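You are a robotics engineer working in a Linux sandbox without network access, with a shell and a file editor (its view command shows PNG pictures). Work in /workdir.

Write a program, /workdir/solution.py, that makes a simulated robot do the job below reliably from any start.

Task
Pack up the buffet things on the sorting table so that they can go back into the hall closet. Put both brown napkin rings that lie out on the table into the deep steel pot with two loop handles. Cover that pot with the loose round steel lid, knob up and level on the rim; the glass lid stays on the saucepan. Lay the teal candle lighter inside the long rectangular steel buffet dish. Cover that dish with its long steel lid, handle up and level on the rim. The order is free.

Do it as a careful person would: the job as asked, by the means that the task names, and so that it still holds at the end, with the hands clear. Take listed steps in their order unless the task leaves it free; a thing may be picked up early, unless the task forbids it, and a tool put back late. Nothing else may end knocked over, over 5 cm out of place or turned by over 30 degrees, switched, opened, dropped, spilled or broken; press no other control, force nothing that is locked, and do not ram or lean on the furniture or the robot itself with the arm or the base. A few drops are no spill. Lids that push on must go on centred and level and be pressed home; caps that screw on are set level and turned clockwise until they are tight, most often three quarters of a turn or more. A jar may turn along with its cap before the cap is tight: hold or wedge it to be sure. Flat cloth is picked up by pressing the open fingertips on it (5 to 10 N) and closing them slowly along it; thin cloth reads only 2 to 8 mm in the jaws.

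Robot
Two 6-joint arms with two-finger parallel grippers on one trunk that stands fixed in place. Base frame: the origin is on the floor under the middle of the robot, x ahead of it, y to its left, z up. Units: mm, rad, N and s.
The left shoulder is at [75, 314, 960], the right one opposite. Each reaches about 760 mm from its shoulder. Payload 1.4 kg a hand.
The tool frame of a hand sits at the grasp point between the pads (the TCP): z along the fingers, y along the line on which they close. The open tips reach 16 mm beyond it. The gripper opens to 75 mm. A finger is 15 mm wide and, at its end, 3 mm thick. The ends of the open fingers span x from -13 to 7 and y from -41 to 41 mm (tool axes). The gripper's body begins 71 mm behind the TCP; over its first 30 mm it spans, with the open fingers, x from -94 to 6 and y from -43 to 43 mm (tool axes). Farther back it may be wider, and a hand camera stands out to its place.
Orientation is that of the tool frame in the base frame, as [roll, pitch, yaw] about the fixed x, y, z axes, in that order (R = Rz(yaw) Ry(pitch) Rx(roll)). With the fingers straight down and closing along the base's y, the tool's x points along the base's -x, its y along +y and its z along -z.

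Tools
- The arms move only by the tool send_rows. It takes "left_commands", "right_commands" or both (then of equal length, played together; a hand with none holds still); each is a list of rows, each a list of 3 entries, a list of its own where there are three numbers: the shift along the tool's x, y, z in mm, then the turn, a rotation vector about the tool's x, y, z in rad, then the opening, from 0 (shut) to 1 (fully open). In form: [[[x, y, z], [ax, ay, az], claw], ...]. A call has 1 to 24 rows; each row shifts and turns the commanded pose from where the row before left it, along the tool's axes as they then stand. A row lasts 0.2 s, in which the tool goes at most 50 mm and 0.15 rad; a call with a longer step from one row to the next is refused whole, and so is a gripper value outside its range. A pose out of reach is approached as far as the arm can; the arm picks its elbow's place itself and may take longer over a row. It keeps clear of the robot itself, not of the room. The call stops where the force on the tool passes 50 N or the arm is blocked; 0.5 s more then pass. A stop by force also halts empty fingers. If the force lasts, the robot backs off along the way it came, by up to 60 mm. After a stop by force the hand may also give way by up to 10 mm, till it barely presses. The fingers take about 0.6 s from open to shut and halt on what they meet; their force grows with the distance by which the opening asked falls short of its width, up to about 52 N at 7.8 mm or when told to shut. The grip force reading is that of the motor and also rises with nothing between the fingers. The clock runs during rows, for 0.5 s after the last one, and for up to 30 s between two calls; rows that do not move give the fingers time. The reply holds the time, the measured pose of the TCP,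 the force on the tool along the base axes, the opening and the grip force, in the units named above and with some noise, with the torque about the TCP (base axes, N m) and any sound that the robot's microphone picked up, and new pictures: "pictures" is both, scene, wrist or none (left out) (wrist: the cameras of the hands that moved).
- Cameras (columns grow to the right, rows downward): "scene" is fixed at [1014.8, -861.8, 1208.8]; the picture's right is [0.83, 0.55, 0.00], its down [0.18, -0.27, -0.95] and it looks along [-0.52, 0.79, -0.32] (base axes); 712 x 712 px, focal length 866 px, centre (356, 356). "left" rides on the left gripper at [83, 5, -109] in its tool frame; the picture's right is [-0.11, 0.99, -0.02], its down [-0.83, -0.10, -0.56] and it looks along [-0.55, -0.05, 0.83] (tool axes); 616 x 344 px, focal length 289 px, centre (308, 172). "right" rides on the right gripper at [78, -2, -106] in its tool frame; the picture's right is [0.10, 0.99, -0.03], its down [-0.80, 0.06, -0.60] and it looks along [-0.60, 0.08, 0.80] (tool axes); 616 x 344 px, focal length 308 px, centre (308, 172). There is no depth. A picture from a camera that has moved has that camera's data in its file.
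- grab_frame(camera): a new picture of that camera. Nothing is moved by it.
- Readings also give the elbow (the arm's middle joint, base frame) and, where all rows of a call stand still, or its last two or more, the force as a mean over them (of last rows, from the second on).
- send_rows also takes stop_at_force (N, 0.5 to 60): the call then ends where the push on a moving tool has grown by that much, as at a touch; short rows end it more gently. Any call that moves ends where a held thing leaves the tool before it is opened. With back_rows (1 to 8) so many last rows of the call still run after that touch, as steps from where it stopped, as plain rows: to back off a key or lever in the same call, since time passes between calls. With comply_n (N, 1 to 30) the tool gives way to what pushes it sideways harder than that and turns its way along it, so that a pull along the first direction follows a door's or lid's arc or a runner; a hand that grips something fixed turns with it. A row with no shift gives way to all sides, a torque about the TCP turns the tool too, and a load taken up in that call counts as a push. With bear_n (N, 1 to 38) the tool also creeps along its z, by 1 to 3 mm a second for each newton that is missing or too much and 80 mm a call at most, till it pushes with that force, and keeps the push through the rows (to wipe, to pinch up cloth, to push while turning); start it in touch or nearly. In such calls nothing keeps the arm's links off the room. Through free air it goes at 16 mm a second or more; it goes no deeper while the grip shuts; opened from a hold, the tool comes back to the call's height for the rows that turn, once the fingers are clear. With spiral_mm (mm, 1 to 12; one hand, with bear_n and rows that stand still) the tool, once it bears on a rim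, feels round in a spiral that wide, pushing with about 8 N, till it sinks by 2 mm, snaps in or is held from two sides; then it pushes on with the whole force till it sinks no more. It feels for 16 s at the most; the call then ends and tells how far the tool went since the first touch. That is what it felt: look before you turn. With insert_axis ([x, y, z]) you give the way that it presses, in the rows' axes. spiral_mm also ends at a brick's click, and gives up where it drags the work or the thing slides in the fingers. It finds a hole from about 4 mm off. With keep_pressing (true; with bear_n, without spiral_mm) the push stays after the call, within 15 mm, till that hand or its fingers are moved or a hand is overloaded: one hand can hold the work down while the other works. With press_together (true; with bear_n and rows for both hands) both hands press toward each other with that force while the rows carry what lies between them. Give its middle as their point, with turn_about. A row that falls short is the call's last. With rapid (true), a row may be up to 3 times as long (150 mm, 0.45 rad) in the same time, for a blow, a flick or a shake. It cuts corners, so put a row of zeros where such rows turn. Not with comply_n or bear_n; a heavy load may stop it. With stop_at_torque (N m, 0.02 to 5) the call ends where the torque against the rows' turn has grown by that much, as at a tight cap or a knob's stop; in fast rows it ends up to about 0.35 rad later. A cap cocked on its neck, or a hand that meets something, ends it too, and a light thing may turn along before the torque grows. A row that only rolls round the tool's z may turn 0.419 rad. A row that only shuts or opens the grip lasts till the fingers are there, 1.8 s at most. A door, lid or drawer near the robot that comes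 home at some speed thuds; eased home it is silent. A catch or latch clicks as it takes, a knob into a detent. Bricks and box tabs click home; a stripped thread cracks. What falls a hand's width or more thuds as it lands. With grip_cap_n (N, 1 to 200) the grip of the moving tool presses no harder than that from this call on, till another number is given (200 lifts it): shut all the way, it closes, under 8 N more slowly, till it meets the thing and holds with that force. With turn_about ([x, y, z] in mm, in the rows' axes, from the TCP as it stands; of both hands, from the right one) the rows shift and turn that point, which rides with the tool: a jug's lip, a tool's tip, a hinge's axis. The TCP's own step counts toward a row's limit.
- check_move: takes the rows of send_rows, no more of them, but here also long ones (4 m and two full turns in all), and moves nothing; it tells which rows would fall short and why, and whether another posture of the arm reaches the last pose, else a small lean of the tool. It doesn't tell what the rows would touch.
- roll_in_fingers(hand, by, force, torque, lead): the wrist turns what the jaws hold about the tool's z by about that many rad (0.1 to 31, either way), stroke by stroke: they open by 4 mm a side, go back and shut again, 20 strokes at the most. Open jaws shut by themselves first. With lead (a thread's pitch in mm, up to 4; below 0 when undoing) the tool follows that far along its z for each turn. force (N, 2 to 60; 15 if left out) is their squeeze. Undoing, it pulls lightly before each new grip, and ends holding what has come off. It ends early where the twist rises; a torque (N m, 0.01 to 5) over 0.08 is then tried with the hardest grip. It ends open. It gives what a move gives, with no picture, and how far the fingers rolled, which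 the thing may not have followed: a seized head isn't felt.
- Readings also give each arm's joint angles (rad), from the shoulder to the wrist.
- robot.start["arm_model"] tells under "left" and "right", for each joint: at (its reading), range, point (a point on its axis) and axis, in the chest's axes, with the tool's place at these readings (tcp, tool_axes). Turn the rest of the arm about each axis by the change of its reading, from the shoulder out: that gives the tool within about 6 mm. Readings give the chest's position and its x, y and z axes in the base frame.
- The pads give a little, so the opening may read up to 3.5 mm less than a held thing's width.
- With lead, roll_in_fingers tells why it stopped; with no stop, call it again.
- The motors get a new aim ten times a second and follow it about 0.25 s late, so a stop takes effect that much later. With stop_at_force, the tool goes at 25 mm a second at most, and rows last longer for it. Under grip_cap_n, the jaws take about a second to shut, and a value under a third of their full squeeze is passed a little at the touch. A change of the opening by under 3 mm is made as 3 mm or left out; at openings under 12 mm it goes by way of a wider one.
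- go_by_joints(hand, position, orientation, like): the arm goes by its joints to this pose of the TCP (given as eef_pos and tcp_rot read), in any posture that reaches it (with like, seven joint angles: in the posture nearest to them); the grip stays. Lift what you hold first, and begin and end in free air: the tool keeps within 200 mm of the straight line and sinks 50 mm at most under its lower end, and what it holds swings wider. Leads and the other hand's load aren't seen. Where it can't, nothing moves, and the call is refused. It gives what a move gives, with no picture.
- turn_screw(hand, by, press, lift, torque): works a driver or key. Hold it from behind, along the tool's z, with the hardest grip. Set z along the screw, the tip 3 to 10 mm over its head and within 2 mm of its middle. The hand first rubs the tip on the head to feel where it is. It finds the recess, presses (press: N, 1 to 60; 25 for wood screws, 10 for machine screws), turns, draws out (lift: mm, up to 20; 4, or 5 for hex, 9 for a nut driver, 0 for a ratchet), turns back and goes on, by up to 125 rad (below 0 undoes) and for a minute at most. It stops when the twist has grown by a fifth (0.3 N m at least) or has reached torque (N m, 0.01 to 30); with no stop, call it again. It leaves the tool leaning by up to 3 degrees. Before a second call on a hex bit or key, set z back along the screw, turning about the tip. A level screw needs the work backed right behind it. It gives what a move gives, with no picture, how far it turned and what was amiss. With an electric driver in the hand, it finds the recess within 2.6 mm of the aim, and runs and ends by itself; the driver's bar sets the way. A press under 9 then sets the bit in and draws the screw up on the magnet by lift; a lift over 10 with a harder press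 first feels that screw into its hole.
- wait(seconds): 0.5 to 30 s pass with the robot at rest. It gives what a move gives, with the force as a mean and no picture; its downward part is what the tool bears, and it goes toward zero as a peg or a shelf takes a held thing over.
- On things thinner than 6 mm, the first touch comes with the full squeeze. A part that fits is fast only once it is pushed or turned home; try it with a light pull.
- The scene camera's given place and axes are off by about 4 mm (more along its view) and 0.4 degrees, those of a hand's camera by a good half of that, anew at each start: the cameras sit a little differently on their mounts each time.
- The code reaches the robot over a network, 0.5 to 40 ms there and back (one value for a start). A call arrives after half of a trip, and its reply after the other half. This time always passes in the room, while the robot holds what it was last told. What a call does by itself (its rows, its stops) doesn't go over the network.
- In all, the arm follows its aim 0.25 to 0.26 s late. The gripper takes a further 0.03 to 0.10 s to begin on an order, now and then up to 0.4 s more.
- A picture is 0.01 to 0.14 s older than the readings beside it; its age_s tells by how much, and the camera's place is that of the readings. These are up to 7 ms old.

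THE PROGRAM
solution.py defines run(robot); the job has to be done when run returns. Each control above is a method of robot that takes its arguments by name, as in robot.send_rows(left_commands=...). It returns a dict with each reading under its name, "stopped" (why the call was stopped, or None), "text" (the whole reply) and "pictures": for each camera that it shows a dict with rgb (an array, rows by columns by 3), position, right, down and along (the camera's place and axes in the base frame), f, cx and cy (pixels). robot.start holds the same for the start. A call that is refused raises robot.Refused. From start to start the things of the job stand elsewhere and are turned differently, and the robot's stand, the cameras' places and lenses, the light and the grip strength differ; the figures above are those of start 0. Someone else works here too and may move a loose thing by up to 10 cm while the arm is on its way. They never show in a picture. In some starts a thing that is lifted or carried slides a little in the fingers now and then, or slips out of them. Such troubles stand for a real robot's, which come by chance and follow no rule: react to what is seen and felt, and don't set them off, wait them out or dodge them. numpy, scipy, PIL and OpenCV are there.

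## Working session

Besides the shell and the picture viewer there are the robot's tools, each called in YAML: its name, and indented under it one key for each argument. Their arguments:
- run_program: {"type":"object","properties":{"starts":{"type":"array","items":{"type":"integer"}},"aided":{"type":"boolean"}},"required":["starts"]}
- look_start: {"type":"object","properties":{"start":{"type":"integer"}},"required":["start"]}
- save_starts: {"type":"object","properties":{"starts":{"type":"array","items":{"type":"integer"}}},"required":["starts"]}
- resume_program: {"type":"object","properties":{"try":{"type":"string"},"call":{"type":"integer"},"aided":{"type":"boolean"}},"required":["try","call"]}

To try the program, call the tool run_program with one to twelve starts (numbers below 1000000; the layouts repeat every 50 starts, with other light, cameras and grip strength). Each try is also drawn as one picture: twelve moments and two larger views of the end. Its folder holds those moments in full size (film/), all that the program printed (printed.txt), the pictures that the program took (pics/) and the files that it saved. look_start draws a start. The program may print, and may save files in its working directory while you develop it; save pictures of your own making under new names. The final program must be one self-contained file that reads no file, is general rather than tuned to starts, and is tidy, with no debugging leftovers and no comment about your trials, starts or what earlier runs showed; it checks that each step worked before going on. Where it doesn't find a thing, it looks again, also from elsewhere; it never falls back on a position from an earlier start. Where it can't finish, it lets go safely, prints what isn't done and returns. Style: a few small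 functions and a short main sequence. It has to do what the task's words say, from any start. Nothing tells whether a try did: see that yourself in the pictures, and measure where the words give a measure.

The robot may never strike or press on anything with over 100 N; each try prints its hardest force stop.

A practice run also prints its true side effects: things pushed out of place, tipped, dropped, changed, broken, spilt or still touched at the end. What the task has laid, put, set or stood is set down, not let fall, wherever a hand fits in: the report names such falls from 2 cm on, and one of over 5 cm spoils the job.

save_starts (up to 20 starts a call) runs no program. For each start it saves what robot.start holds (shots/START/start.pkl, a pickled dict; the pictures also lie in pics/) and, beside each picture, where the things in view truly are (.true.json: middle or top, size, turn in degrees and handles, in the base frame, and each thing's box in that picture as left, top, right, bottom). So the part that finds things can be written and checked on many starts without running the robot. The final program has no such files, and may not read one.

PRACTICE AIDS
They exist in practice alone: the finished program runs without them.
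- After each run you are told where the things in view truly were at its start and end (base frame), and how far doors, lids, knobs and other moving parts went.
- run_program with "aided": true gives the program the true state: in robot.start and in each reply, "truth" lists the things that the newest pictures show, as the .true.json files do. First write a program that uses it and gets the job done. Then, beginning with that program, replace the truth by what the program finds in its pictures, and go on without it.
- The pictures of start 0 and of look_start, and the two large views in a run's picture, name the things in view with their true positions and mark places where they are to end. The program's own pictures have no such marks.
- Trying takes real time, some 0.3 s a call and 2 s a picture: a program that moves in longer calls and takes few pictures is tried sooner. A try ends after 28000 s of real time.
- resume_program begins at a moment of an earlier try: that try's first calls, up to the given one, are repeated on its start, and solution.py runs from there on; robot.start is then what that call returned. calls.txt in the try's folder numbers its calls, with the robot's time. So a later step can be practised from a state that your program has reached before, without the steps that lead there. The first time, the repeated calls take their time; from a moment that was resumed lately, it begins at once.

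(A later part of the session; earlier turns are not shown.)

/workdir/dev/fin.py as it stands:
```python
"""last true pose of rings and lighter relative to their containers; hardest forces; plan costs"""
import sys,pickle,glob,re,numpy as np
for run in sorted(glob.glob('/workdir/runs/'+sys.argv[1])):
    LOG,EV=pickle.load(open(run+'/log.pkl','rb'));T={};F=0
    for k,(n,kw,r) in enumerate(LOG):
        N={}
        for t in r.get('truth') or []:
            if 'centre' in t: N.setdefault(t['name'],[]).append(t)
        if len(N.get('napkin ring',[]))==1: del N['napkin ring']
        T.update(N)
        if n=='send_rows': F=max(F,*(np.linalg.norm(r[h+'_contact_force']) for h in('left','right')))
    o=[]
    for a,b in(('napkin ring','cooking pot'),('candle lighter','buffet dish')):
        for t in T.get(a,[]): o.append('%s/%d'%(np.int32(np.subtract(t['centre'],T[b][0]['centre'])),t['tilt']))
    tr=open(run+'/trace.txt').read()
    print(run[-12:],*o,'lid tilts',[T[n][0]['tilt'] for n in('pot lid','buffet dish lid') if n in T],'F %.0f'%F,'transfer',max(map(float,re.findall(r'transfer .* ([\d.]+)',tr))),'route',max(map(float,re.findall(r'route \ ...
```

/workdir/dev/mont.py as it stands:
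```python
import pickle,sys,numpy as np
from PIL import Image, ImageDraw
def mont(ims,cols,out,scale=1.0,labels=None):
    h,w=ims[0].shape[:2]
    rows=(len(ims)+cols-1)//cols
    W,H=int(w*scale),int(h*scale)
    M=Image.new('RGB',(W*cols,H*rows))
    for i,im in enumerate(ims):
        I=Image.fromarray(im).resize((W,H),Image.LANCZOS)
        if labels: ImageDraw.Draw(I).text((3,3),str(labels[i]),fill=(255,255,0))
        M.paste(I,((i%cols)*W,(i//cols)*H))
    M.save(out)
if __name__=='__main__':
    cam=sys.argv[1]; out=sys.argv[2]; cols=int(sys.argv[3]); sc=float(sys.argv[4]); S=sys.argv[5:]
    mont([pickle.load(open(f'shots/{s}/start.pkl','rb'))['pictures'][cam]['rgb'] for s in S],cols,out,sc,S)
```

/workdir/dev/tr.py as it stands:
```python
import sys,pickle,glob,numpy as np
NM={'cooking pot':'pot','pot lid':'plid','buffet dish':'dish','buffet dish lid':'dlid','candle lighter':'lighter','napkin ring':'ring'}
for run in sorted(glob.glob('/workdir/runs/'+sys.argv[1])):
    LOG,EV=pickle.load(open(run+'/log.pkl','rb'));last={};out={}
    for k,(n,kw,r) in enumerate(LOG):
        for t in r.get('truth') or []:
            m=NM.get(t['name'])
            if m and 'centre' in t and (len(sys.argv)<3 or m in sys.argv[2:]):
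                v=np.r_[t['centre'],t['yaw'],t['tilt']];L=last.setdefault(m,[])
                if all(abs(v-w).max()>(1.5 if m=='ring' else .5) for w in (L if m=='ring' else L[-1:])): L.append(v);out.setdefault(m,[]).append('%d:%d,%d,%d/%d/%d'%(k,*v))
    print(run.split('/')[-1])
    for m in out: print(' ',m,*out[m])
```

run_program:
  starts: [20,21,22,23,24,25,26,27,28,29]
  aided: true

```text
start 20: the program ran to its end; ended at 460 s after 260 calls; force stops 0; side effects: none; picture: runs/017_start20/film.png
truly, at the start (base frame, mm): 
truly, at the end (base frame, mm): pot lid middle [514.0, 61.0, 949.0], turned -70.0 degrees; cooking pot middle [514.0, 61.0, 863.0], turned -7.0 degrees; buffet dish lid middle [519.0, -131.0, 906.0], turned 176.0 degrees; buffet dish middle [525.0, -132.0, 835.0], turned -4.0 degrees; soap dispenser pump middle [469.0, -616.0, 961.0], slid to -0.0 (shut 0.0, open 13.0); soap dispenser middle [478.0, -618.0, 871.0], turned -14.0 degrees
truly, parts that move: battery tester button slides from 0 (shut) to 8 (open) mm: -0 at the start, -0 to -0 on the way, -0 at the end; flashlight switch slides from 0 (shut) to 12 (open) mm: 0 at the start, 0 to 0 on the way, 0 at the end; soap dispenser pump slides from 0 (shut) to 13 (open) mm: -0 at the start, -0 to -0 on the way, -0 at the end; lighter safety catch slides from 0 (shut) to 8 (open) mm: 0 at the start, 0 to 0 on the way, 0 at the end; lighter trigger slides from 0 (shut) to 8 (open) mm: -0 at the start, -0 to -0 on the way, -0 at the end; kitchen scale tare button slides from 0 (shut) to 2 (open) mm: -0 at the start, -0 to -0 on the way, -0 at the end
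[260] All packed.
[260] cpu 107 mem 466

start 21: the program ran to its end; ended at 440 s after 258 calls; force stops 0; side effects: none; picture: runs/017_start21/film.png
truly, at the start (base frame, mm): napkin ring middle [454.0, 249.0, 807.0], turned -44.0 degrees; napkin ring middle [595.0, 186.0, 807.0], turned -83.0 degrees; pot lid middle [483.0, 405.0, 820.0], turned 177.0 degrees; cooking pot middle [481.0, 41.0, 855.0], turned -14.0 degrees; candle lighter middle [503.0, -342.0, 804.0], turned 15.0 degrees; buffet dish lid middle [474.0, -484.0, 833.0], turned -168.0 degrees; buffet dish middle [514.0, -164.0, 827.0], turned -1.0 degrees; lighter safety catch middle [468.0, -338.0, 817.0], slid to 0.0 (shut 0.0, open 8.0); lighter trigger middle [469.0, -359.0, 804.0], slid to -0.0 (shut 0.0, open 8.0); battery middle [706.0, 200.0, 805.0], turned -92.0 degrees; battery middle [705.0, 174.0, 805.0], turned -92.0 degrees; small tray middle [705.0, 159.0, 800.0], turned -92.0 degrees; battery middle [704.0, 147.0, 805.0], turned -92.0 degrees; battery middle [704.0, 119.0, 805.0], turned -92.0 degrees; forty-five watt bulb middle [765.0, -280.0, 820.0], turned 172.0 degrees; pulp tray middle [771.0, -235.0, 805.0], turned -100.0 degrees
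truly, at the end (base frame, mm): pot lid middle [481.0, 41.0, 942.0], turned 170.0 degrees; cooking pot middle [481.0, 41.0, 855.0], turned -14.0 degrees; buffet dish lid middle [512.0, -165.0, 898.0], turned 180.0 degrees; buffet dish middle [514.0, -164.0, 827.0], turned -1.0 degrees
truly, parts that move: lighter safety catch slides from 0 (shut) to 8 (open) mm: 0 at the start, 0 to 0 on the way, 0 at the end; lighter trigger slides from 0 (shut) to 8 (open) mm: -0 at the start, -0 to -0 on the way, -0 at the end; battery tester button slides from 0 (shut) to 8 (open) mm: -0 at the start, -0 to -0 on the way, -0 at the end; flashlight switch slides from 0 (shut) to 12 (open) mm: 0 at the start, 0 to 0 on the way, 0 at the end; meter pointer turns from 0 (shut) to 70 (open) degrees: 0 at the start, 0 to 0 on the way, 0 at the end; hundred watt bulb carton lid turns from 0 (shut) to 160 (open) degrees: 0.8 at the start, 0.8 to 0.8 on the way, 0.8 at the end
[258] All packed.
[258] cpu 95 mem 455

start 22: the program ran to its end; ended at 474 s after 265 calls; force stops 0; side effects: none; picture: runs/017_start22/film.png
truly, at the start (base frame, mm): 
truly, at the end (base frame, mm): pot lid middle [558.0, 149.0, 957.0], turned 16.0 degrees; cooking pot middle [558.0, 149.0, 871.0], turned -161.0 degrees; buffet dish lid middle [588.0, -61.0, 913.0], turned 3.0 degrees; buffet dish middle [588.0, -61.0, 842.0], turned 3.0 degrees
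truly, parts that move: battery tester button slides from 0 (shut) to 8 (open) mm: -0 at the start, -0 to -0 on the way, -0 at the end; lighter safety catch slides from 0 (shut) to 8 (open) mm: 0 at the start, 0 to 0 on the way, 0 at the end; lighter trigger slides from 0 (shut) to 8 (open) mm: -0 at the start, -0 to -0 on the way, -0 at the end; meter pointer turns from 0 (shut) to 70 (open) degrees: 0 at the start, 0 to 0 on the way, 0 at the end; flashlight switch slides from 0 (shut) to 12 (open) mm: 0 at the start, 0 to 0 on the way, 0 at the end; twenty-five watt bulb carton lid turns from 0 (shut) to 160 (open) degrees: 0.8 at the start, 0.8 to 0.8 on the way, 0.8 at the end
[265] All packed.
[265] cpu 94 mem 470

start 23: the program ran to its end; ended at 493 s after 274 calls; force stops 0; side effects: none; picture: runs/017_start23/film.png
truly, at the start (base frame, mm): napkin ring middle [532.0, 254.0, 812.0], turned 176.0 degrees; napkin ring middle [568.0, 188.0, 812.0], turned 10.0 degrees; pot lid middle [589.0, 437.0, 824.0], turned -62.0 degrees; cooking pot middle [587.0, 62.0, 859.0], turned -1.0 degrees; candle lighter middle [580.0, -265.0, 808.0], turned 0.0 degrees; buffet dish lid middle [560.0, -402.0, 837.0], turned 18.0 degrees; buffet dish middle [558.0, -117.0, 831.0], turned -8.0 degrees; lighter trigger middle [543.0, -273.0, 808.0], slid to -0.0 (shut 0.0, open 8.0); lighter safety catch middle [547.0, -252.0, 821.0], slid to 0.0 (shut 0.0, open 8.0); cream cleanser middle [570.0, -612.0, 901.0], turned 43.0 degrees; cream cleanser flip lid middle [570.0, -613.0, 1009.0], turned to -0.0 degrees (shut 0.0, open 150.0); battery middle [774.0, 263.0, 809.0], turned -91.0 degrees; battery middle [773.0, 233.0, 809.0], turned -91.0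 degrees; small tray middle [773.0, 217.0, 805.0], turned -91.0 degrees; battery middle [773.0, 203.0, 809.0], turned -91.0 degrees; battery middle [773.0, 173.0, 809.0], turned -91.0 degrees
truly, at the end (base frame, mm): pot lid middle [644.0, 89.0, 946.0], turned -83.0 degrees; cooking pot middle [639.0, 80.0, 859.0], turned -2.0 degrees; buffet dish lid middle [557.0, -117.0, 902.0], turned -9.0 degrees; buffet dish middle [558.0, -117.0, 831.0], turned -8.0 degrees; cream cleanser flip lid middle [570.0, -613.0, 1009.0], turned to -0.0 degrees (shut 0.0, open 150.0)
truly, parts that move: lighter trigger slides from 0 (shut) to 8 (open) mm: -0 at the start, -0 to -0 on the way, -0 at the end; lighter safety catch slides from 0 (shut) to 8 (open) mm: 0 at the start, 0 to 0 on the way, 0 at the end; cream cleanser flip lid turns from 0 (shut) to 150 (open) degrees: -0 at the start, -0 to -0 on the way, -0 at the end; battery tester button slides from 0 (shut) to 8 (open) mm: -0 at the start, -0 to -0 on the way, -0 at the end; flashlight switch slides from 0 (shut) to 12 (open) mm: 0 at the start, 0 to 0 on the way, 0 at the end
[18] moved pot  true-est [-0.3  1.7 -1.2] yaw -0.6 tilt 0/0.0
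[274] All packed.
[274] cpu 106 mem 488

start 24: the program ran to its end; ended at 469 s after 266 calls; force stops 0; side effects: none; picture: runs/017_start24/film.png
truly, at the start (base frame, mm): napkin ring middle [424.0, 269.0, 807.0], turned -76.0 degrees; napkin ring middle [554.0, 258.0, 807.0], turned -128.0 degrees; pot lid middle [461.0, 425.0, 819.0], turned -55.0 degrees; cooking pot middle [511.0, 118.0, 854.0], turned 6.0 degrees; candle lighter middle [579.0, -221.0, 803.0], turned -172.0 degrees; buffet dish lid middle [603.0, -440.0, 831.0], turned -92.0 degrees; buffet dish middle [565.0, -59.0, 825.0], turned 4.0 degrees; lighter safety catch middle [614.0, -229.0, 815.0], slid to 0.0 (shut 0.0, open 8.0); lighter trigger middle [615.0, -208.0, 803.0], slid to -0.0 (shut 0.0, open 8.0); battery middle [738.0, 340.0, 804.0], turned -86.0 degrees; battery middle [740.0, 312.0, 804.0], turned -86.0 degrees; battery middle [742.0, 284.0, 804.0], turned -86.0 degrees; small tray middle [741.0, 297.0, 799.0], turned -86.0 degrees; battery middle [744.0, 256.0, 804.0], turned -86.0 degrees; battery tester button middle [731.0, 121.0, 888.0], slid to -0.0 (shut 0.0, open 8.0); battery tester middle [732.0, 153.0, 837.0], turned -86.0 degrees
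truly, at the end (base frame, mm): pot lid middle [511.0, 119.0, 940.0], turned -71.0 degrees; cooking pot middle [511.0, 118.0, 854.0], turned 6.0 degrees; buffet dish lid middle [564.0, -59.0, 896.0], turned 4.0 degrees; buffet dish middle [565.0, -59.0, 825.0], turned 4.0 degrees
truly, parts that move: lighter safety catch slides from 0 (shut) to 8 (open) mm: 0 at the start, 0 to 0 on the way, 0 at the end; lighter trigger slides from 0 (shut) to 8 (open) mm: -0 at the start, -0 to -0 on the way, -0 at the end; battery tester button slides from 0 (shut) to 8 (open) mm: -0 at the start, -0 to -0 on the way, -0 at the end; flashlight switch slides from 0 (shut) to 12 (open) mm: 0 at the start, 0 to 0 on the way, 0 at the end; meter pointer turns from 0 (shut) to 70 (open) degrees: 0 at the start, 0 to 0 on the way, 0 at the end; twenty-five watt bulb carton lid turns from 0 (shut) to 160 (open) degrees: 0.8 at the start, 0.8 to 0.8 on the way, 0.8 at the end; kitchen scale tare button slides from 0 (shut) to 2 (open) mm: -0 at the start, -0 to -0 on the way, -0 at the end; hundred watt bulb carton lid turns from 0 (shut) to 160 (open) degrees: 0.8 at the start, 0.8 to 0.8 on the way, 0.8 at the end
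[266] All packed.
[266] cpu 109 mem 465

start 25: the program ran to its end; ended at 536 s after 304 calls; force stops 0; side effects: none; picture: runs/017_start25/film.png
truly, at the start (base frame, mm): 
truly, at the end (base frame, mm): pot lid middle [524.0, 133.0, 951.0], turned 173.0 degrees; cooking pot middle [524.0, 134.0, 864.0], turned -18.0 degrees; buffet dish lid middle [523.0, -63.0, 907.0], turned 178.0 degrees; buffet dish middle [524.0, -60.0, 836.0], turned -2.0 degrees; conditioner bottle flip lid middle [726.0, -374.0, 1003.0], turned to -0.0 degrees (shut 0.0, open 150.0)
truly, parts that move: battery tester button slides from 0 (shut) to 8 (open) mm: -0 at the start, -0 to -0 on the way, -0 at the end; flashlight switch slides from 0 (shut) to 12 (open) mm: 0 at the start, 0 to 0 on the way, 0 at the end; conditioner bottle flip lid turns from 0 (shut) to 150 (open) degrees: -0 at the start, -0 to -0 on the way, -0 at the end; lighter safety catch slides from 0 (shut) to 8 (open) mm: 0 at the start, 0 to 0 on the way, 0 at the end; lighter trigger slides from 0 (shut) to 8 (open) mm: -0 at the start, -0 to -0 on the way, -0 at the end; kitchen scale tare button slides from 0 (shut) to 2 (open) mm: -0 at the start, -0 to -0 on the way, -0 at the end; hundred watt bulb carton lid turns from 0 (shut) to 160 (open) degrees: 0.8 at the start, 0.8 to 0.8 on the way, 0.8 at the end
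[304] All packed.
[304] cpu 116 mem 470

start 26: the program ran to its end; ended at 455 s after 261 calls; force stops 0; side effects: none; picture: runs/017_start26/film.png
truly, at the start (base frame, mm): 
truly, at the end (base frame, mm): pot lid middle [505.0, 137.0, 949.0], turned -4.0 degrees; cooking pot middle [506.0, 138.0, 862.0], turned 15.0 degrees; buffet dish lid middle [536.0, -57.0, 904.0], turned 19.0 degrees; buffet dish middle [539.0, -57.0, 833.0], turned 19.0 degrees; tube bulb middle [497.0, -561.0, 875.0], turned 142.0 degrees
truly, parts that move: battery tester button slides from 0 (shut) to 8 (open) mm: -0 at the start, -0 to -0 on the way, -0 at the end; flashlight switch slides from 0 (shut) to 12 (open) mm: 0 at the start, 0 to 0 on the way, 0 at the end; lighter safety catch slides from 0 (shut) to 8 (open) mm: 0 at the start, 0 to 0 on the way, 0 at the end; lighter trigger slides from 0 (shut) to 8 (open) mm: -0 at the start, -0 to -0 on the way, -0 at the end; meter pointer turns from 0 (shut) to 70 (open) degrees: 0 at the start, 0 to 0 on the way, 0 at the end
[261] All packed.
[261] cpu 101 mem 491

start 27: the program ran to its end; ended at 471 s after 260 calls; force stops 0; side effects: none; picture: runs/017_start27/film.png
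truly, at the start (base frame, mm): napkin ring middle [481.0, 309.0, 825.0], turned 6.0 degrees; napkin ring middle [566.0, 281.0, 825.0], turned 165.0 degrees; pot lid middle [525.0, 502.0, 836.0], turned -6.0 degrees; cooking pot middle [492.0, 133.0, 871.0], turned 15.0 degrees; candle lighter middle [547.0, -215.0, 820.0], turned 17.0 degrees; buffet dish lid middle [504.0, -437.0, 848.0], turned -76.0 degrees; buffet dish middle [548.0, -55.0, 842.0], turned 2.0 degrees; lighter trigger middle [513.0, -233.0, 820.0], slid to -0.0 (shut 0.0, open 8.0); canister middle [731.0, -325.0, 877.0], turned 14.0 degrees; canister lid middle [731.0, -325.0, 953.0], turned 14.0 degrees; sticky label middle [533.0, -674.0, 813.0], turned -88.0 degrees; label board middle [535.0, -722.0, 811.0], turned -88.0 degrees
truly, at the end (base frame, mm): pot lid middle [492.0, 134.0, 957.0], turned -92.0 degrees; cooking pot middle [492.0, 133.0, 871.0], turned 15.0 degrees; buffet dish lid middle [547.0, -57.0, 913.0], turned 2.0 degrees; buffet dish middle [549.0, -55.0, 842.0], turned 2.0 degrees
truly, parts that move: lighter trigger slides from 0 (shut) to 8 (open) mm: -0 at the start, -0 to -0 on the way, -0 at the end; battery tester button slides from 0 (shut) to 8 (open) mm: -0 at the start, -0 to -0 on the way, -0 at the end; meter pointer turns from 0 (shut) to 70 (open) degrees: 0 at the start, 0 to 0 on the way, 0 at the end; lighter safety catch slides from 0 (shut) to 8 (open) mm: 0 at the start, 0 to 0 on the way, 0 at the end; kitchen scale tare button slides from 0 (shut) to 2 (open) mm: -0 at the start, -0 to -0 on the way, -0 at the end; flashlight switch slides from 0 (shut) to 12 (open) mm: 0 at the start, 0 to 0 on the way, 0 at the end
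[260] All packed.
[260] cpu 104 mem 452

start 28: the program ran to its end; ended at 495 s after 286 calls; force stops 0; side effects: none; picture: runs/017_start28/film.png
truly, at the start (base frame, mm): 
truly, at the end (base frame, mm): pot lid middle [488.0, 181.0, 945.0], turned 107.0 degrees; cooking pot middle [488.0, 181.0, 858.0], turned -178.0 degrees; buffet dish lid middle [526.0, -30.0, 900.0], turned 4.0 degrees; buffet dish middle [528.0, -26.0, 829.0], turned 4.0 degrees; battery middle [637.0, 282.0, 807.0], turned -130.0 degrees
truly, parts that move: battery tester button slides from 0 (shut) to 8 (open) mm: -0 at the start, -0 to -0 on the way, -0 at the end; flashlight switch slides from 0 (shut) to 12 (open) mm: 0 at the start, 0 to 0 on the way, 0 at the end; meter pointer turns from 0 (shut) to 70 (open) degrees: 0 at the start, 0 to 0 on the way, 0 at the end; lighter safety catch slides from 0 (shut) to 8 (open) mm: 0 at the start, 0 to 0 on the way, 0 at the end; lighter trigger slides from 0 (shut) to 8 (open) mm: -0 at the start, -0 to -0 on the way, -0 at the end; kitchen scale tare button slides from 0 (shut) to 2 (open) mm: -0 at the start, -0 to -0 on the way, -0 at the end
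[230] pot lid: the pot lid is not between the fingers
[286] All packed.
[286] cpu 116 mem 484

start 29: the program ran to its end; ended at 626 s after 367 calls; force stops 0; side effects: none; picture: runs/017_start29/film.png
truly, at the start (base frame, mm): 
truly, at the end (base frame, mm): pot lid middle [545.0, 157.0, 950.0], turned -1.0 degrees; cooking pot middle [545.0, 158.0, 863.0], turned 13.0 degrees; buffet dish lid middle [587.0, -56.0, 905.0], turned 1.0 degrees; buffet dish middle [588.0, -53.0, 834.0], turned 1.0 degrees; tube bulb middle [523.0, -543.0, 873.0], turned -7.0 degrees
truly, parts that move: battery tester button slides from 0 (shut) to 8 (open) mm: -0 at the start, -0 to -0 on the way, -0 at the end; flashlight switch slides from 0 (shut) to 12 (open) mm: 0 at the start, 0 to 0 on the way, 0 at the end; lighter safety catch slides from 0 (shut) to 8 (open) mm: 0 at the start, 0 to 0 on the way, 0 at the end; lighter trigger slides from 0 (shut) to 8 (open) mm: -0 at the start, -0 to -0 on the way, -0 at the end; twenty-five watt bulb carton lid turns from 0 (shut) to 160 (open) degrees: 0.8 at the start, 0.8 to 0.8 on the way, 0.8 at the end; kitchen scale tare button slides from 0 (shut) to 2 (open) mm: -0 at the start, -0 to -0 on the way, -0 at the end; meter pointer turns from 0 (shut) to 70 (open) degrees: 0 at the start, 0 to 0 on the way, 0 at the end
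[235] pot lid: the pot lid is not between the fingers
[367] All packed.
[367] cpu 122 mem 501
```

```bash
cd /workdir && python dev/fin.py '017_start*'; for s in 20 23 25 29; do echo == $s; grep -h "placed .* lid" runs/017_start$s/trace.txt | cut -c1-100; done; python dev/tr.py '017_start2[359]' pot plid | cut -c1-1500; awk -F'[][ ]' '$2>=238' runs/017_start23/trace.txt | grep -v "route\|chk" | cut -c1-180; python dev/v.py 017_start23 246-249 260-261 272-273
```

```text
/017_start20 [-46  -7 -44]/180 [ 21  14 -44]/0 [ -1 -19 -19]/0 lid tilts [2, 0] F 15 transfer 13.2 route 5.2
/017_start21 [-12 -15 -44]/180 [ 13  41 -44]/0 [ 10  -4 -19]/0 lid tilts [0, 0] F 14 transfer 8.4 route 3.8
/017_start22 [-27 -32 -44]/180 [ -2  27 -44]/0 [ -1  -9 -18]/0 lid tilts [2, 0] F 15 transfer 10.5 route 4.4
/017_start23 [ 32  21 -43]/180 [  9 -37 -43]/0 [  3 -16 -19]/0 lid tilts [0, 0] F 17 transfer 18.0 route 21.1
/017_start24 [-18 -14 -43]/180 [ 23  34 -43]/0 [ -9   2 -18]/0 lid tilts [2, 0] F 17 transfer 24.9 route 7.2
/017_start25 [-13 -40 -42]/180 [ -4  29 -42]/0 [ -1  -3 -19]/0 lid tilts [0, 0] F 15 transfer 8.0 route 5.0
/017_start26 [-36 -24 -44]/180 [ 20   5 -44]/0 [-12   6 -18]/0 lid tilts [0, 0] F 14 transfer 23.7 route 5.3
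/017_start27 [  0 -23 -42]/0 [ -3  36 -42]/0 [ -8 -24 -18]/0 lid tilts [2, 0] F 16 transfer 8.4 route 3.3
/017_start28 [ 37  18 -43]/180 [-23   7 -43]/0 [ 14   2 -18]/0 lid tilts [0, 0] F 15 transfer 10.4 route 4.6
/017_start29 [ 25  17 -44]/180 [-21 -34 -44]/0 [ -8  -9 -18]/0 lid tilts [0, 0] F 14 transfer 13.0 route 3.9
== 20
[169 303s] placed dish lid [  10.9 -291.6   -0.4] tilt 0.1 yaw -179.7
[205 357s] placed dish lid [ 0.3  0.  62.5] tilt 0.5 yaw -179.9
[213 377s] placed pot lid [  44.5 -269.3    0.4] tilt 0.0 yaw 122.9
[251 436s] placed pot lid [ -0.   -0.1 121.6] tilt 2.3 yaw 155.9
[255 447s] placed dish lid [ 1.6 -0.1 62.7] tilt 1.0 yaw 179.9
[259 456s] placed pot lid [ -0.   -0.4 121.3] tilt 2.4 yaw 155.9
== 23
[178 330s] placed dish lid [  42.6 -282.6   -0.6] tilt 0.1 yaw -153.4
[216 387s] placed dish lid [-0.1  0.1 63.4] tilt 0.5 yaw -180.0
[223 402s] placed pot lid [  41.3 -358.1   -0.1] tilt 0.1 yaw -157.7
[265 465s] placed pot lid [  0.2  -0.6 118.6] tilt 0.7 yaw 180.0
[269 475s] placed dish lid [ 0.4  0.  63.5] tilt 0.5 yaw -179.9
[273 486s] placed pot lid [ -1.1  -2.9 119.3] tilt 0.6 yaw -180.0
== 25
[173 320s] placed dish lid [  -4.2 -371.3   -0.5] tilt 0.1 yaw -80.1
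[209 377s] placed dish lid [ 0.3  0.2 63.9] tilt 1.0 yaw 0.0
[216 392s] placed pot lid [ 103.7 -360.4   -0.3] tilt 0.0 yaw -49.2
[257 454s] placed pot lid [  1.3  -3.5 122.5] tilt 1.8 yaw -69.3
[261 465s] placed dish lid [ 0.1  0.2 63.9] tilt 0.8 yaw 0.1
[265 476s] placed pot lid [  1.7  -4.4 122.3] tilt 1.8 yaw -69.3
[303 531s] placed pot lid [ -0.2   0.5 122.1] tilt 0.5 yaw -51.9
== 29
[172 336s] placed dish lid [   0.8 -320.    -0.5] tilt 0.0 yaw 166.9
[208 389s] placed dish lid [ 0.1 -0.3 64.4] tilt 0.2 yaw -179.9
[215 403s] placed pot lid [114.4 303.2  -0.2] tilt 0.0 yaw 104.8
[244 443s] placed pot lid [114.5 304.3  -0.1] tilt 0.0 yaw 129.1
[282 501s] placed pot lid [  3.1   3.2 121.9] tilt 1.8 yaw 62.8
[286 510s] placed dish lid [-6.9 -0.3 63.2] tilt 0.5 yaw 179.9
[324 563s] placed dish lid [ 0.3 -0.1 63.7] tilt 1.1 yaw -179.9
[328 572s] placed pot lid [  3.9   4.7 121.9] tilt 2.2 yaw 62.8
[366 622s] placed pot lid [  0.   -0.7 122.1] tilt 0.4 yaw 60.5
017_start23
  plid 0:589,437,824/-62/0 236:589,438,824/-62/0 237:587,439,855/-61/1 241:610,80,987/-83/2 242:611,80,987/-83/2 245:634,83,967/-84/1 249:636,83,953/-83/5 250:635,82,963/-84/5 251:637,81,964/-84/5 252:638,81,950/-83/5 253:639,82,950/-84/6 254:645,88,946/-83/1 255:643,89,946/-83/1 256:644,89,946/-83/0
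  pot 0:587,62,859/-1/0 15:638,76,859/-1/0 81:640,75,859/-1/0 82:641,74,859/-1/0 121:641,76,859/-2/0 122:638,79,859/-1/0 123:639,80,859/-2/0
017_start25
  plid 63:538,510,829/175/0 232:538,509,829/175/0 233:538,509,859/175/1 237:521,194,987/174/1 241:528,131,972/155/1 242:528,130,972/155/1 243:529,130,972/155/1 245:520,131,966/156/5 246:519,132,955/155/5 247:522,134,956/155/6 248:524,137,951/156/1 249:523,138,951/156/1 250:523,137,951/156/3 279:522,136,951/156/3 280:526,135,986/156/3 287:521,136,974/173/1 291:522,132,972/174/6 292:523,131,959/174/6 293:524,135,955/173/5 294:524,133,951/173/0
  pot 63:523,133,864/-18/0 248:524,134,864/-18/0
017_start29
  plid 101:584,480,828/67/0 231:583,481,829/67/0 233:583,481,828/67/0 258:583,481,863/67/0 262:546,187,996/-18/2 266:547,158,967/1/1 270:544,157,971/1/5 271:545,157,953/1/5 272:547,162,957/1/5 273:548,163,951/1/2 274:547,163,951/1/2 275:547,162,949/1/2 341:546,160,949/1/2 342:549,160,987/1/2 349:543,157,968/-1/1 353:545,160,971/0/5 354:547,158,953/0/6 355:546,159,953/-1/6 356:545,158,950/-1/1 358:545,157,950/-1/0
  pot 101:545,158,863/13/0
[240 420s]    measure pot {'right': 0.68, 'scene': 0.66} [1.34] [0.6, 0.3]
[240 420s] LOOK pot True  true-est [ 3.5  0.1 -2.9] yaw -3.2 tilt 0/0.1
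[240 420s]    measure pot lid {'left': 0.73, 'right': 0.62, 'scene': 0.8} [2.14] [1.1, 1.5, 1.3]
[240 420s] LOOK pot lid True  true-est [ 3.6  1.7 -1.9] yaw -84.4 tilt 1/0.6
[240 420s] transfer pot lid 10.2
[241 426s] sent left [606.1, 82.2, 1007.2] lag [6.  1.5 8.7] [ 0.4 -2.   2.9 -3.4 -0.3 -0.5] F [-11.1, 5.0, -6.3] open 32.2 
[241 426s]   miss [ 2.1 -0.2  4.9] [ 0.1  1.7 -4.3  2.1 -0.1 -0.4] of 445
[244 426s]    measure pot {'right': 0.58, 'scene': 0.61} [1.19, 1.19, 1.18, 1.15, 1.16, 1.14] [0.3, 0.3]
[244 426s] LOOK pot True  true-est [ 3.3  0.1 -2.8] yaw -3.4 tilt 0/0.1
[244 426s]    measure pot lid {'right': 0.59, 'scene': 0.58, 'left': 0.56} [1.68, 1.72, 1.64, 1.6, 1.64, 1.55] [1.2, 2.7, 1.2]
[244 426s] LOOK pot lid True  true-est [ 5.   1.2 -1.1] yaw -85.0 tilt 2/2.2
[244 426s] transfer pot lid 7.9
[245 431s] sent left [628.5, 84.4, 987.5] lag [ 7.   1.9 10.7] [ 0.5  0.2 -1.8 -0.6 -0.6 -0.5] F [-8.4, 3.1, -4.0] open 32.2 
[245 431s]   miss [-3.4 -0.2 -0.4] [-0.1 -7.8 15.8 -8.4 -0.1 -0. ] of 55
[248 431s]    measure pot {'right': 0.61, 'scene': 0.58} [1.17, 1.17, 1.17, 1.11, 1.09, 1.11] [0.3, 0.2]
[248 431s] LOOK pot True  true-est [ 3.  -0.3 -2.6] yaw -3.5 tilt 0/0.1
[248 431s]    measure pot lid {'left': 0.59, 'right': 0.66, 'scene': 0.54} [1.78, 1.76, 1.77, 1.71, 1.76, 1.76] [0.2, 0.3, 1.4]
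[248 431s] LOOK pot lid True  true-est [ 3.7  1.9 -0.6] yaw -85.4 tilt 1/0.2
[249 435s] sent left [631.7, 86.7, 974.1] lag [ 5.6 -0.3 20.4] [ 0.4 -0.7 -1.7 -0.6 -1.1 -0. ] F [-6.8, 2.1, -5.4] open 32.2 
[249 435s]   miss [-2.7  2.8 -9.8] [ 0.1 -3.6  8.9 -4.5  0.4  0.3] of 33
[250 436s] sent left [630.4, 85.9, 983.7] lag [ 5.  -2.2 19.7] [ 0.2 -1.3 -0.4 -1.6 -0.9 -0.6] F [-11.0, 2.7, -5.1] open 32.2 
[250 436s]   miss [-3.9  2.  -0.1] [ 0.1 -3.9  7.5 -3.5 -0.2 -0.1] of 11
[251 438s] sent left [631.4, 82.6, 985.3] lag [ 4.5 -1.2 17.5] [ 0.2 -1.3  0.  -1.6 -0.6 -0.2] F [3.8, -1.5, 0.8] open 32.2 
[251 438s]   miss [-2.9 -1.2  1.5] [-0.2 -3.7  7.1 -3.7  0.1 -0.1] of 4
[252 439s] sent left [634.3, 84.9, 971.9] lag [ 5.8  0.8 25.1] [ 0.4 -2.7  1.4 -2.7 -0.6 -0.1] F [14.7, -4.9, 1.6] open 32.2 
[252 439s]   miss [0.  1.1 2.4] [ 0.2 -0.  -0.5  0.4 -0.2  0. ] of 16
[253 441s] sent left [635.8, 86.7, 971.3] lag [ 6.8  4.5 21.4] [ 0.6 -1.8  0.2 -1.7 -0.2 -0.8] F [4.3, -2.4, -0.9] open 32.2 
[253 441s]   miss [-0.9 -3.6  2.9] [-0.2 -0.8  1.2 -1.  -0.5  0.1] of 7
[254 444s] sent left [638.9, 88.1, 967.5] lag [ 2.7  0.3 15.9] [-0.  -1.8  1.  -1.6  0.4 -0.8] F [2.5, -1.3, -1.7] open 32.2 
[254 444s]   miss [3.5 1.3 7.4] [ 0.1 -0.1 -0.9 -0.2  0.4 -0. ] of 36
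[255 445s] sent left [637.3, 87.9, 966.5] lag [1.6 0.2 1. ] [ 0.1 -0.   0.1 -0.4 -0.2  0. ] F [-15.5, 6.0, -4.9] open 32.2 
[256 447s] sent left [637.6, 89.0, 966.8] lag [ 1.3 -0.9  0.7] [ 0.  -0.   0.1 -0.5 -0.2  0. ] F [0.2, -0.9, 0.3] open 64.0 
[257 449s] sent left [631.3, 90.3, 987.9] lag [-1.1  1.   7.2] [ 0.1 -1.1  0.8 -0.2 -0.3 -0. ] F [-4.6, 3.0, -3.4] open 64.0 
[257 449s]   miss [ -1.3  -0.4 -10.6] [-0.1 -5.5 13.2 -7.2  0.2 -0. ] of 33
[258 451s] sent left [629.1, 92.5, 1000.1] lag [-0.7  1.7  5.2] [ 0.3 -1.3  1.5 -0.7 -0.5 -0.1] F [-3.3, 1.9, -1.6] open 64.0 
[258 451s]   miss [-3.5  1.8  1.6] [ 0.1 -6.5 12.5 -6.1 -0.2  0.1] of 11
[259 452s] sent left [628.8, 91.1, 1000.3] lag [-0.3  1.5  3.1] [ 0.1 -0.4  0.2  0.  -0.1 -0.3] F [10.5, -3.3, 2.5] open 64.0 
[259 452s]   miss [-3.8  0.5  1.8] [-0.1 -7.1 13.8 -7.   0.   0.1] of 5
[260 456s] sent left [300.0, 299.3, 1080.7] lag [-2.8  2.6 -0.1] [ 1.  -0.5  0.4  0.2 -0.8 -1.2] F [1.9, -0.8, -0.1] open 64.0 
[260 456s]   miss [-2.7 -1.8  2.2] [-0.6 -1.1  0.4 -0.2  0.4  0.6] of 418
[261 457s] sent left [299.7, 298.5, 1080.6] lag [-2.5  3.4  0. ] [ 1.  -0.5  0.3  0.2 -0.5 -1.1] F [1.5, 0.5, 1.4] open 74.9 
[262 460s] sent right [307.6, -299.8, 1076.6] lag [ 2.3 -2.7 -0. ] [-0.6  0.5 -0.4 -0.1 -0.1  0.1] F [-1.8, 1.0, -3.3] open 74.5 
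[262 460s]   miss [ 1.1 -0.5 -1.7] [-0.1  0.4  0.1 -0.1 -0.1 -0.3] of 240
[263 465s] sent left [520.2, 189.8, 1092.3] lag [ 3.1 -2.3  1.5] [ 0.1  0.5 -0.9 -0.  -0.6 -0.6] F [-7.4, 3.2, -4.7] open 74.9 
[263 465s]   miss [ 1.8  4.1 -2.8] [ 0.5  0.1  0.5 -0.3  0.1 -0.5] of 520
[265 465s]    measure pot {'left': 0.61, 'scene': 0.56} [1.16, 1.16, 1.07, 1.03] [3.8, 2.7]
[265 465s]    measure pot lid {'left': 0.7, 'scene': 0.62} [1.31] [2.5, 2.0]
[265 465s] LOOK pot lid True  true-est [7.1 8.  0.9] yaw -84.4 tilt 0/0.8
[265 465s] placed pot lid [  0.2  -0.6 118.6] tilt 0.7 yaw 180.0
[266 470s] sent left [302.5, 303.0, 1081.8] lag [-2.3  3.6  0.1] [ 0.9 -0.3  0.2  0.3 -0.1 -0.5] F [3.9, -0.4, 3.4] open 74.9 
[266 470s]   miss [-0.5  1.1  3.3] [-0.2 -0.4 -0.4  0.2  0.7  0.4] of 523
[267 475s] sent right [512.6, -190.7, 1124.4] lag [ 2.5  2.  -0.3] [ 0.2  0.5 -0.4 -0.3  0.5 -0.4] F [-8.3, 1.8, -5.5] open 74.5 
[267 475s]   miss [ 1.5 -3.3  1.6] [-0.5 -0.1  0.  -0.4  0.2  0.3] of 601
[269 475s]    measure dish {'right': 0.79, 'scene': 0.43} [1.23, 1.23, 1.17, 1.17] [0.4, 0.8]
[269 475s]    measure dish lid {'right': 0.81, 'scene': 0.65} [1.45] [0.1, 1.0]
[269 475s] LOOK dish lid True  true-est [ 3.4  0.7 -0.1] yaw -0.5 tilt 0/0.5
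[269 475s] placed dish lid [ 0.4  0.  63.5] tilt 0.5 yaw -179.9
[270 481s] sent right [304.0, -296.8, 1078.6] lag [-1.5 -2.2 -0.8] [-0.2 -0.4  0.5 -0.1 -0.2  0.8] F [2.7, -0.4, 2.7] open 74.5 
[270 481s]   miss [-1.8  2.6  0.6] [ 0.5 -0.1 -0.1  0.4 -0.  -0.5] of 603
[271 486s] sent left [527.1, 106.0, 1103.3] lag [ 2.  -0.  -3.8] [ 0.   0.2  0.8 -0.9  0.4 -0.8] F [-0.2, 0.7, 0.9] open 74.9 
[271 486s]   miss [3.  1.6 1.7] [ 0.5  0.5 -1.1  0.5 -0.4 -0.3] of 686
[273 486s]    measure pot {'left': 0.33, 'scene': 0.52} [0.96, 0.96, 0.92, 0.94] [7.8, 0.6]
[273 486s]    measure pot lid {'left': 0.69, 'scene': 0.65} [1.33] [6.8, 0.7]
[273 486s] LOOK pot lid True  true-est [6.  6.2 0.4] yaw -84.5 tilt 0/0.7
[273 486s] placed pot lid [ -1.1  -2.9 119.3] tilt 0.6 yaw -180.0
[274 493s] sent left [300.7, 302.9, 1077.0] lag [-2.4  2.5 -0.6] [ 1.1 -0.3  0.3  0.2 -1.  -0.7] F [3.2, -1.0, 4.4] open 74.9 
[274 493s]   miss [-2.   1.1 -1.6] [-0.4 -0.7  1.  -0.5  1.2  0.6] of 688
[274 493s] PRINT All packed.
[274 493s] PRINT cpu 106 mem 488
```

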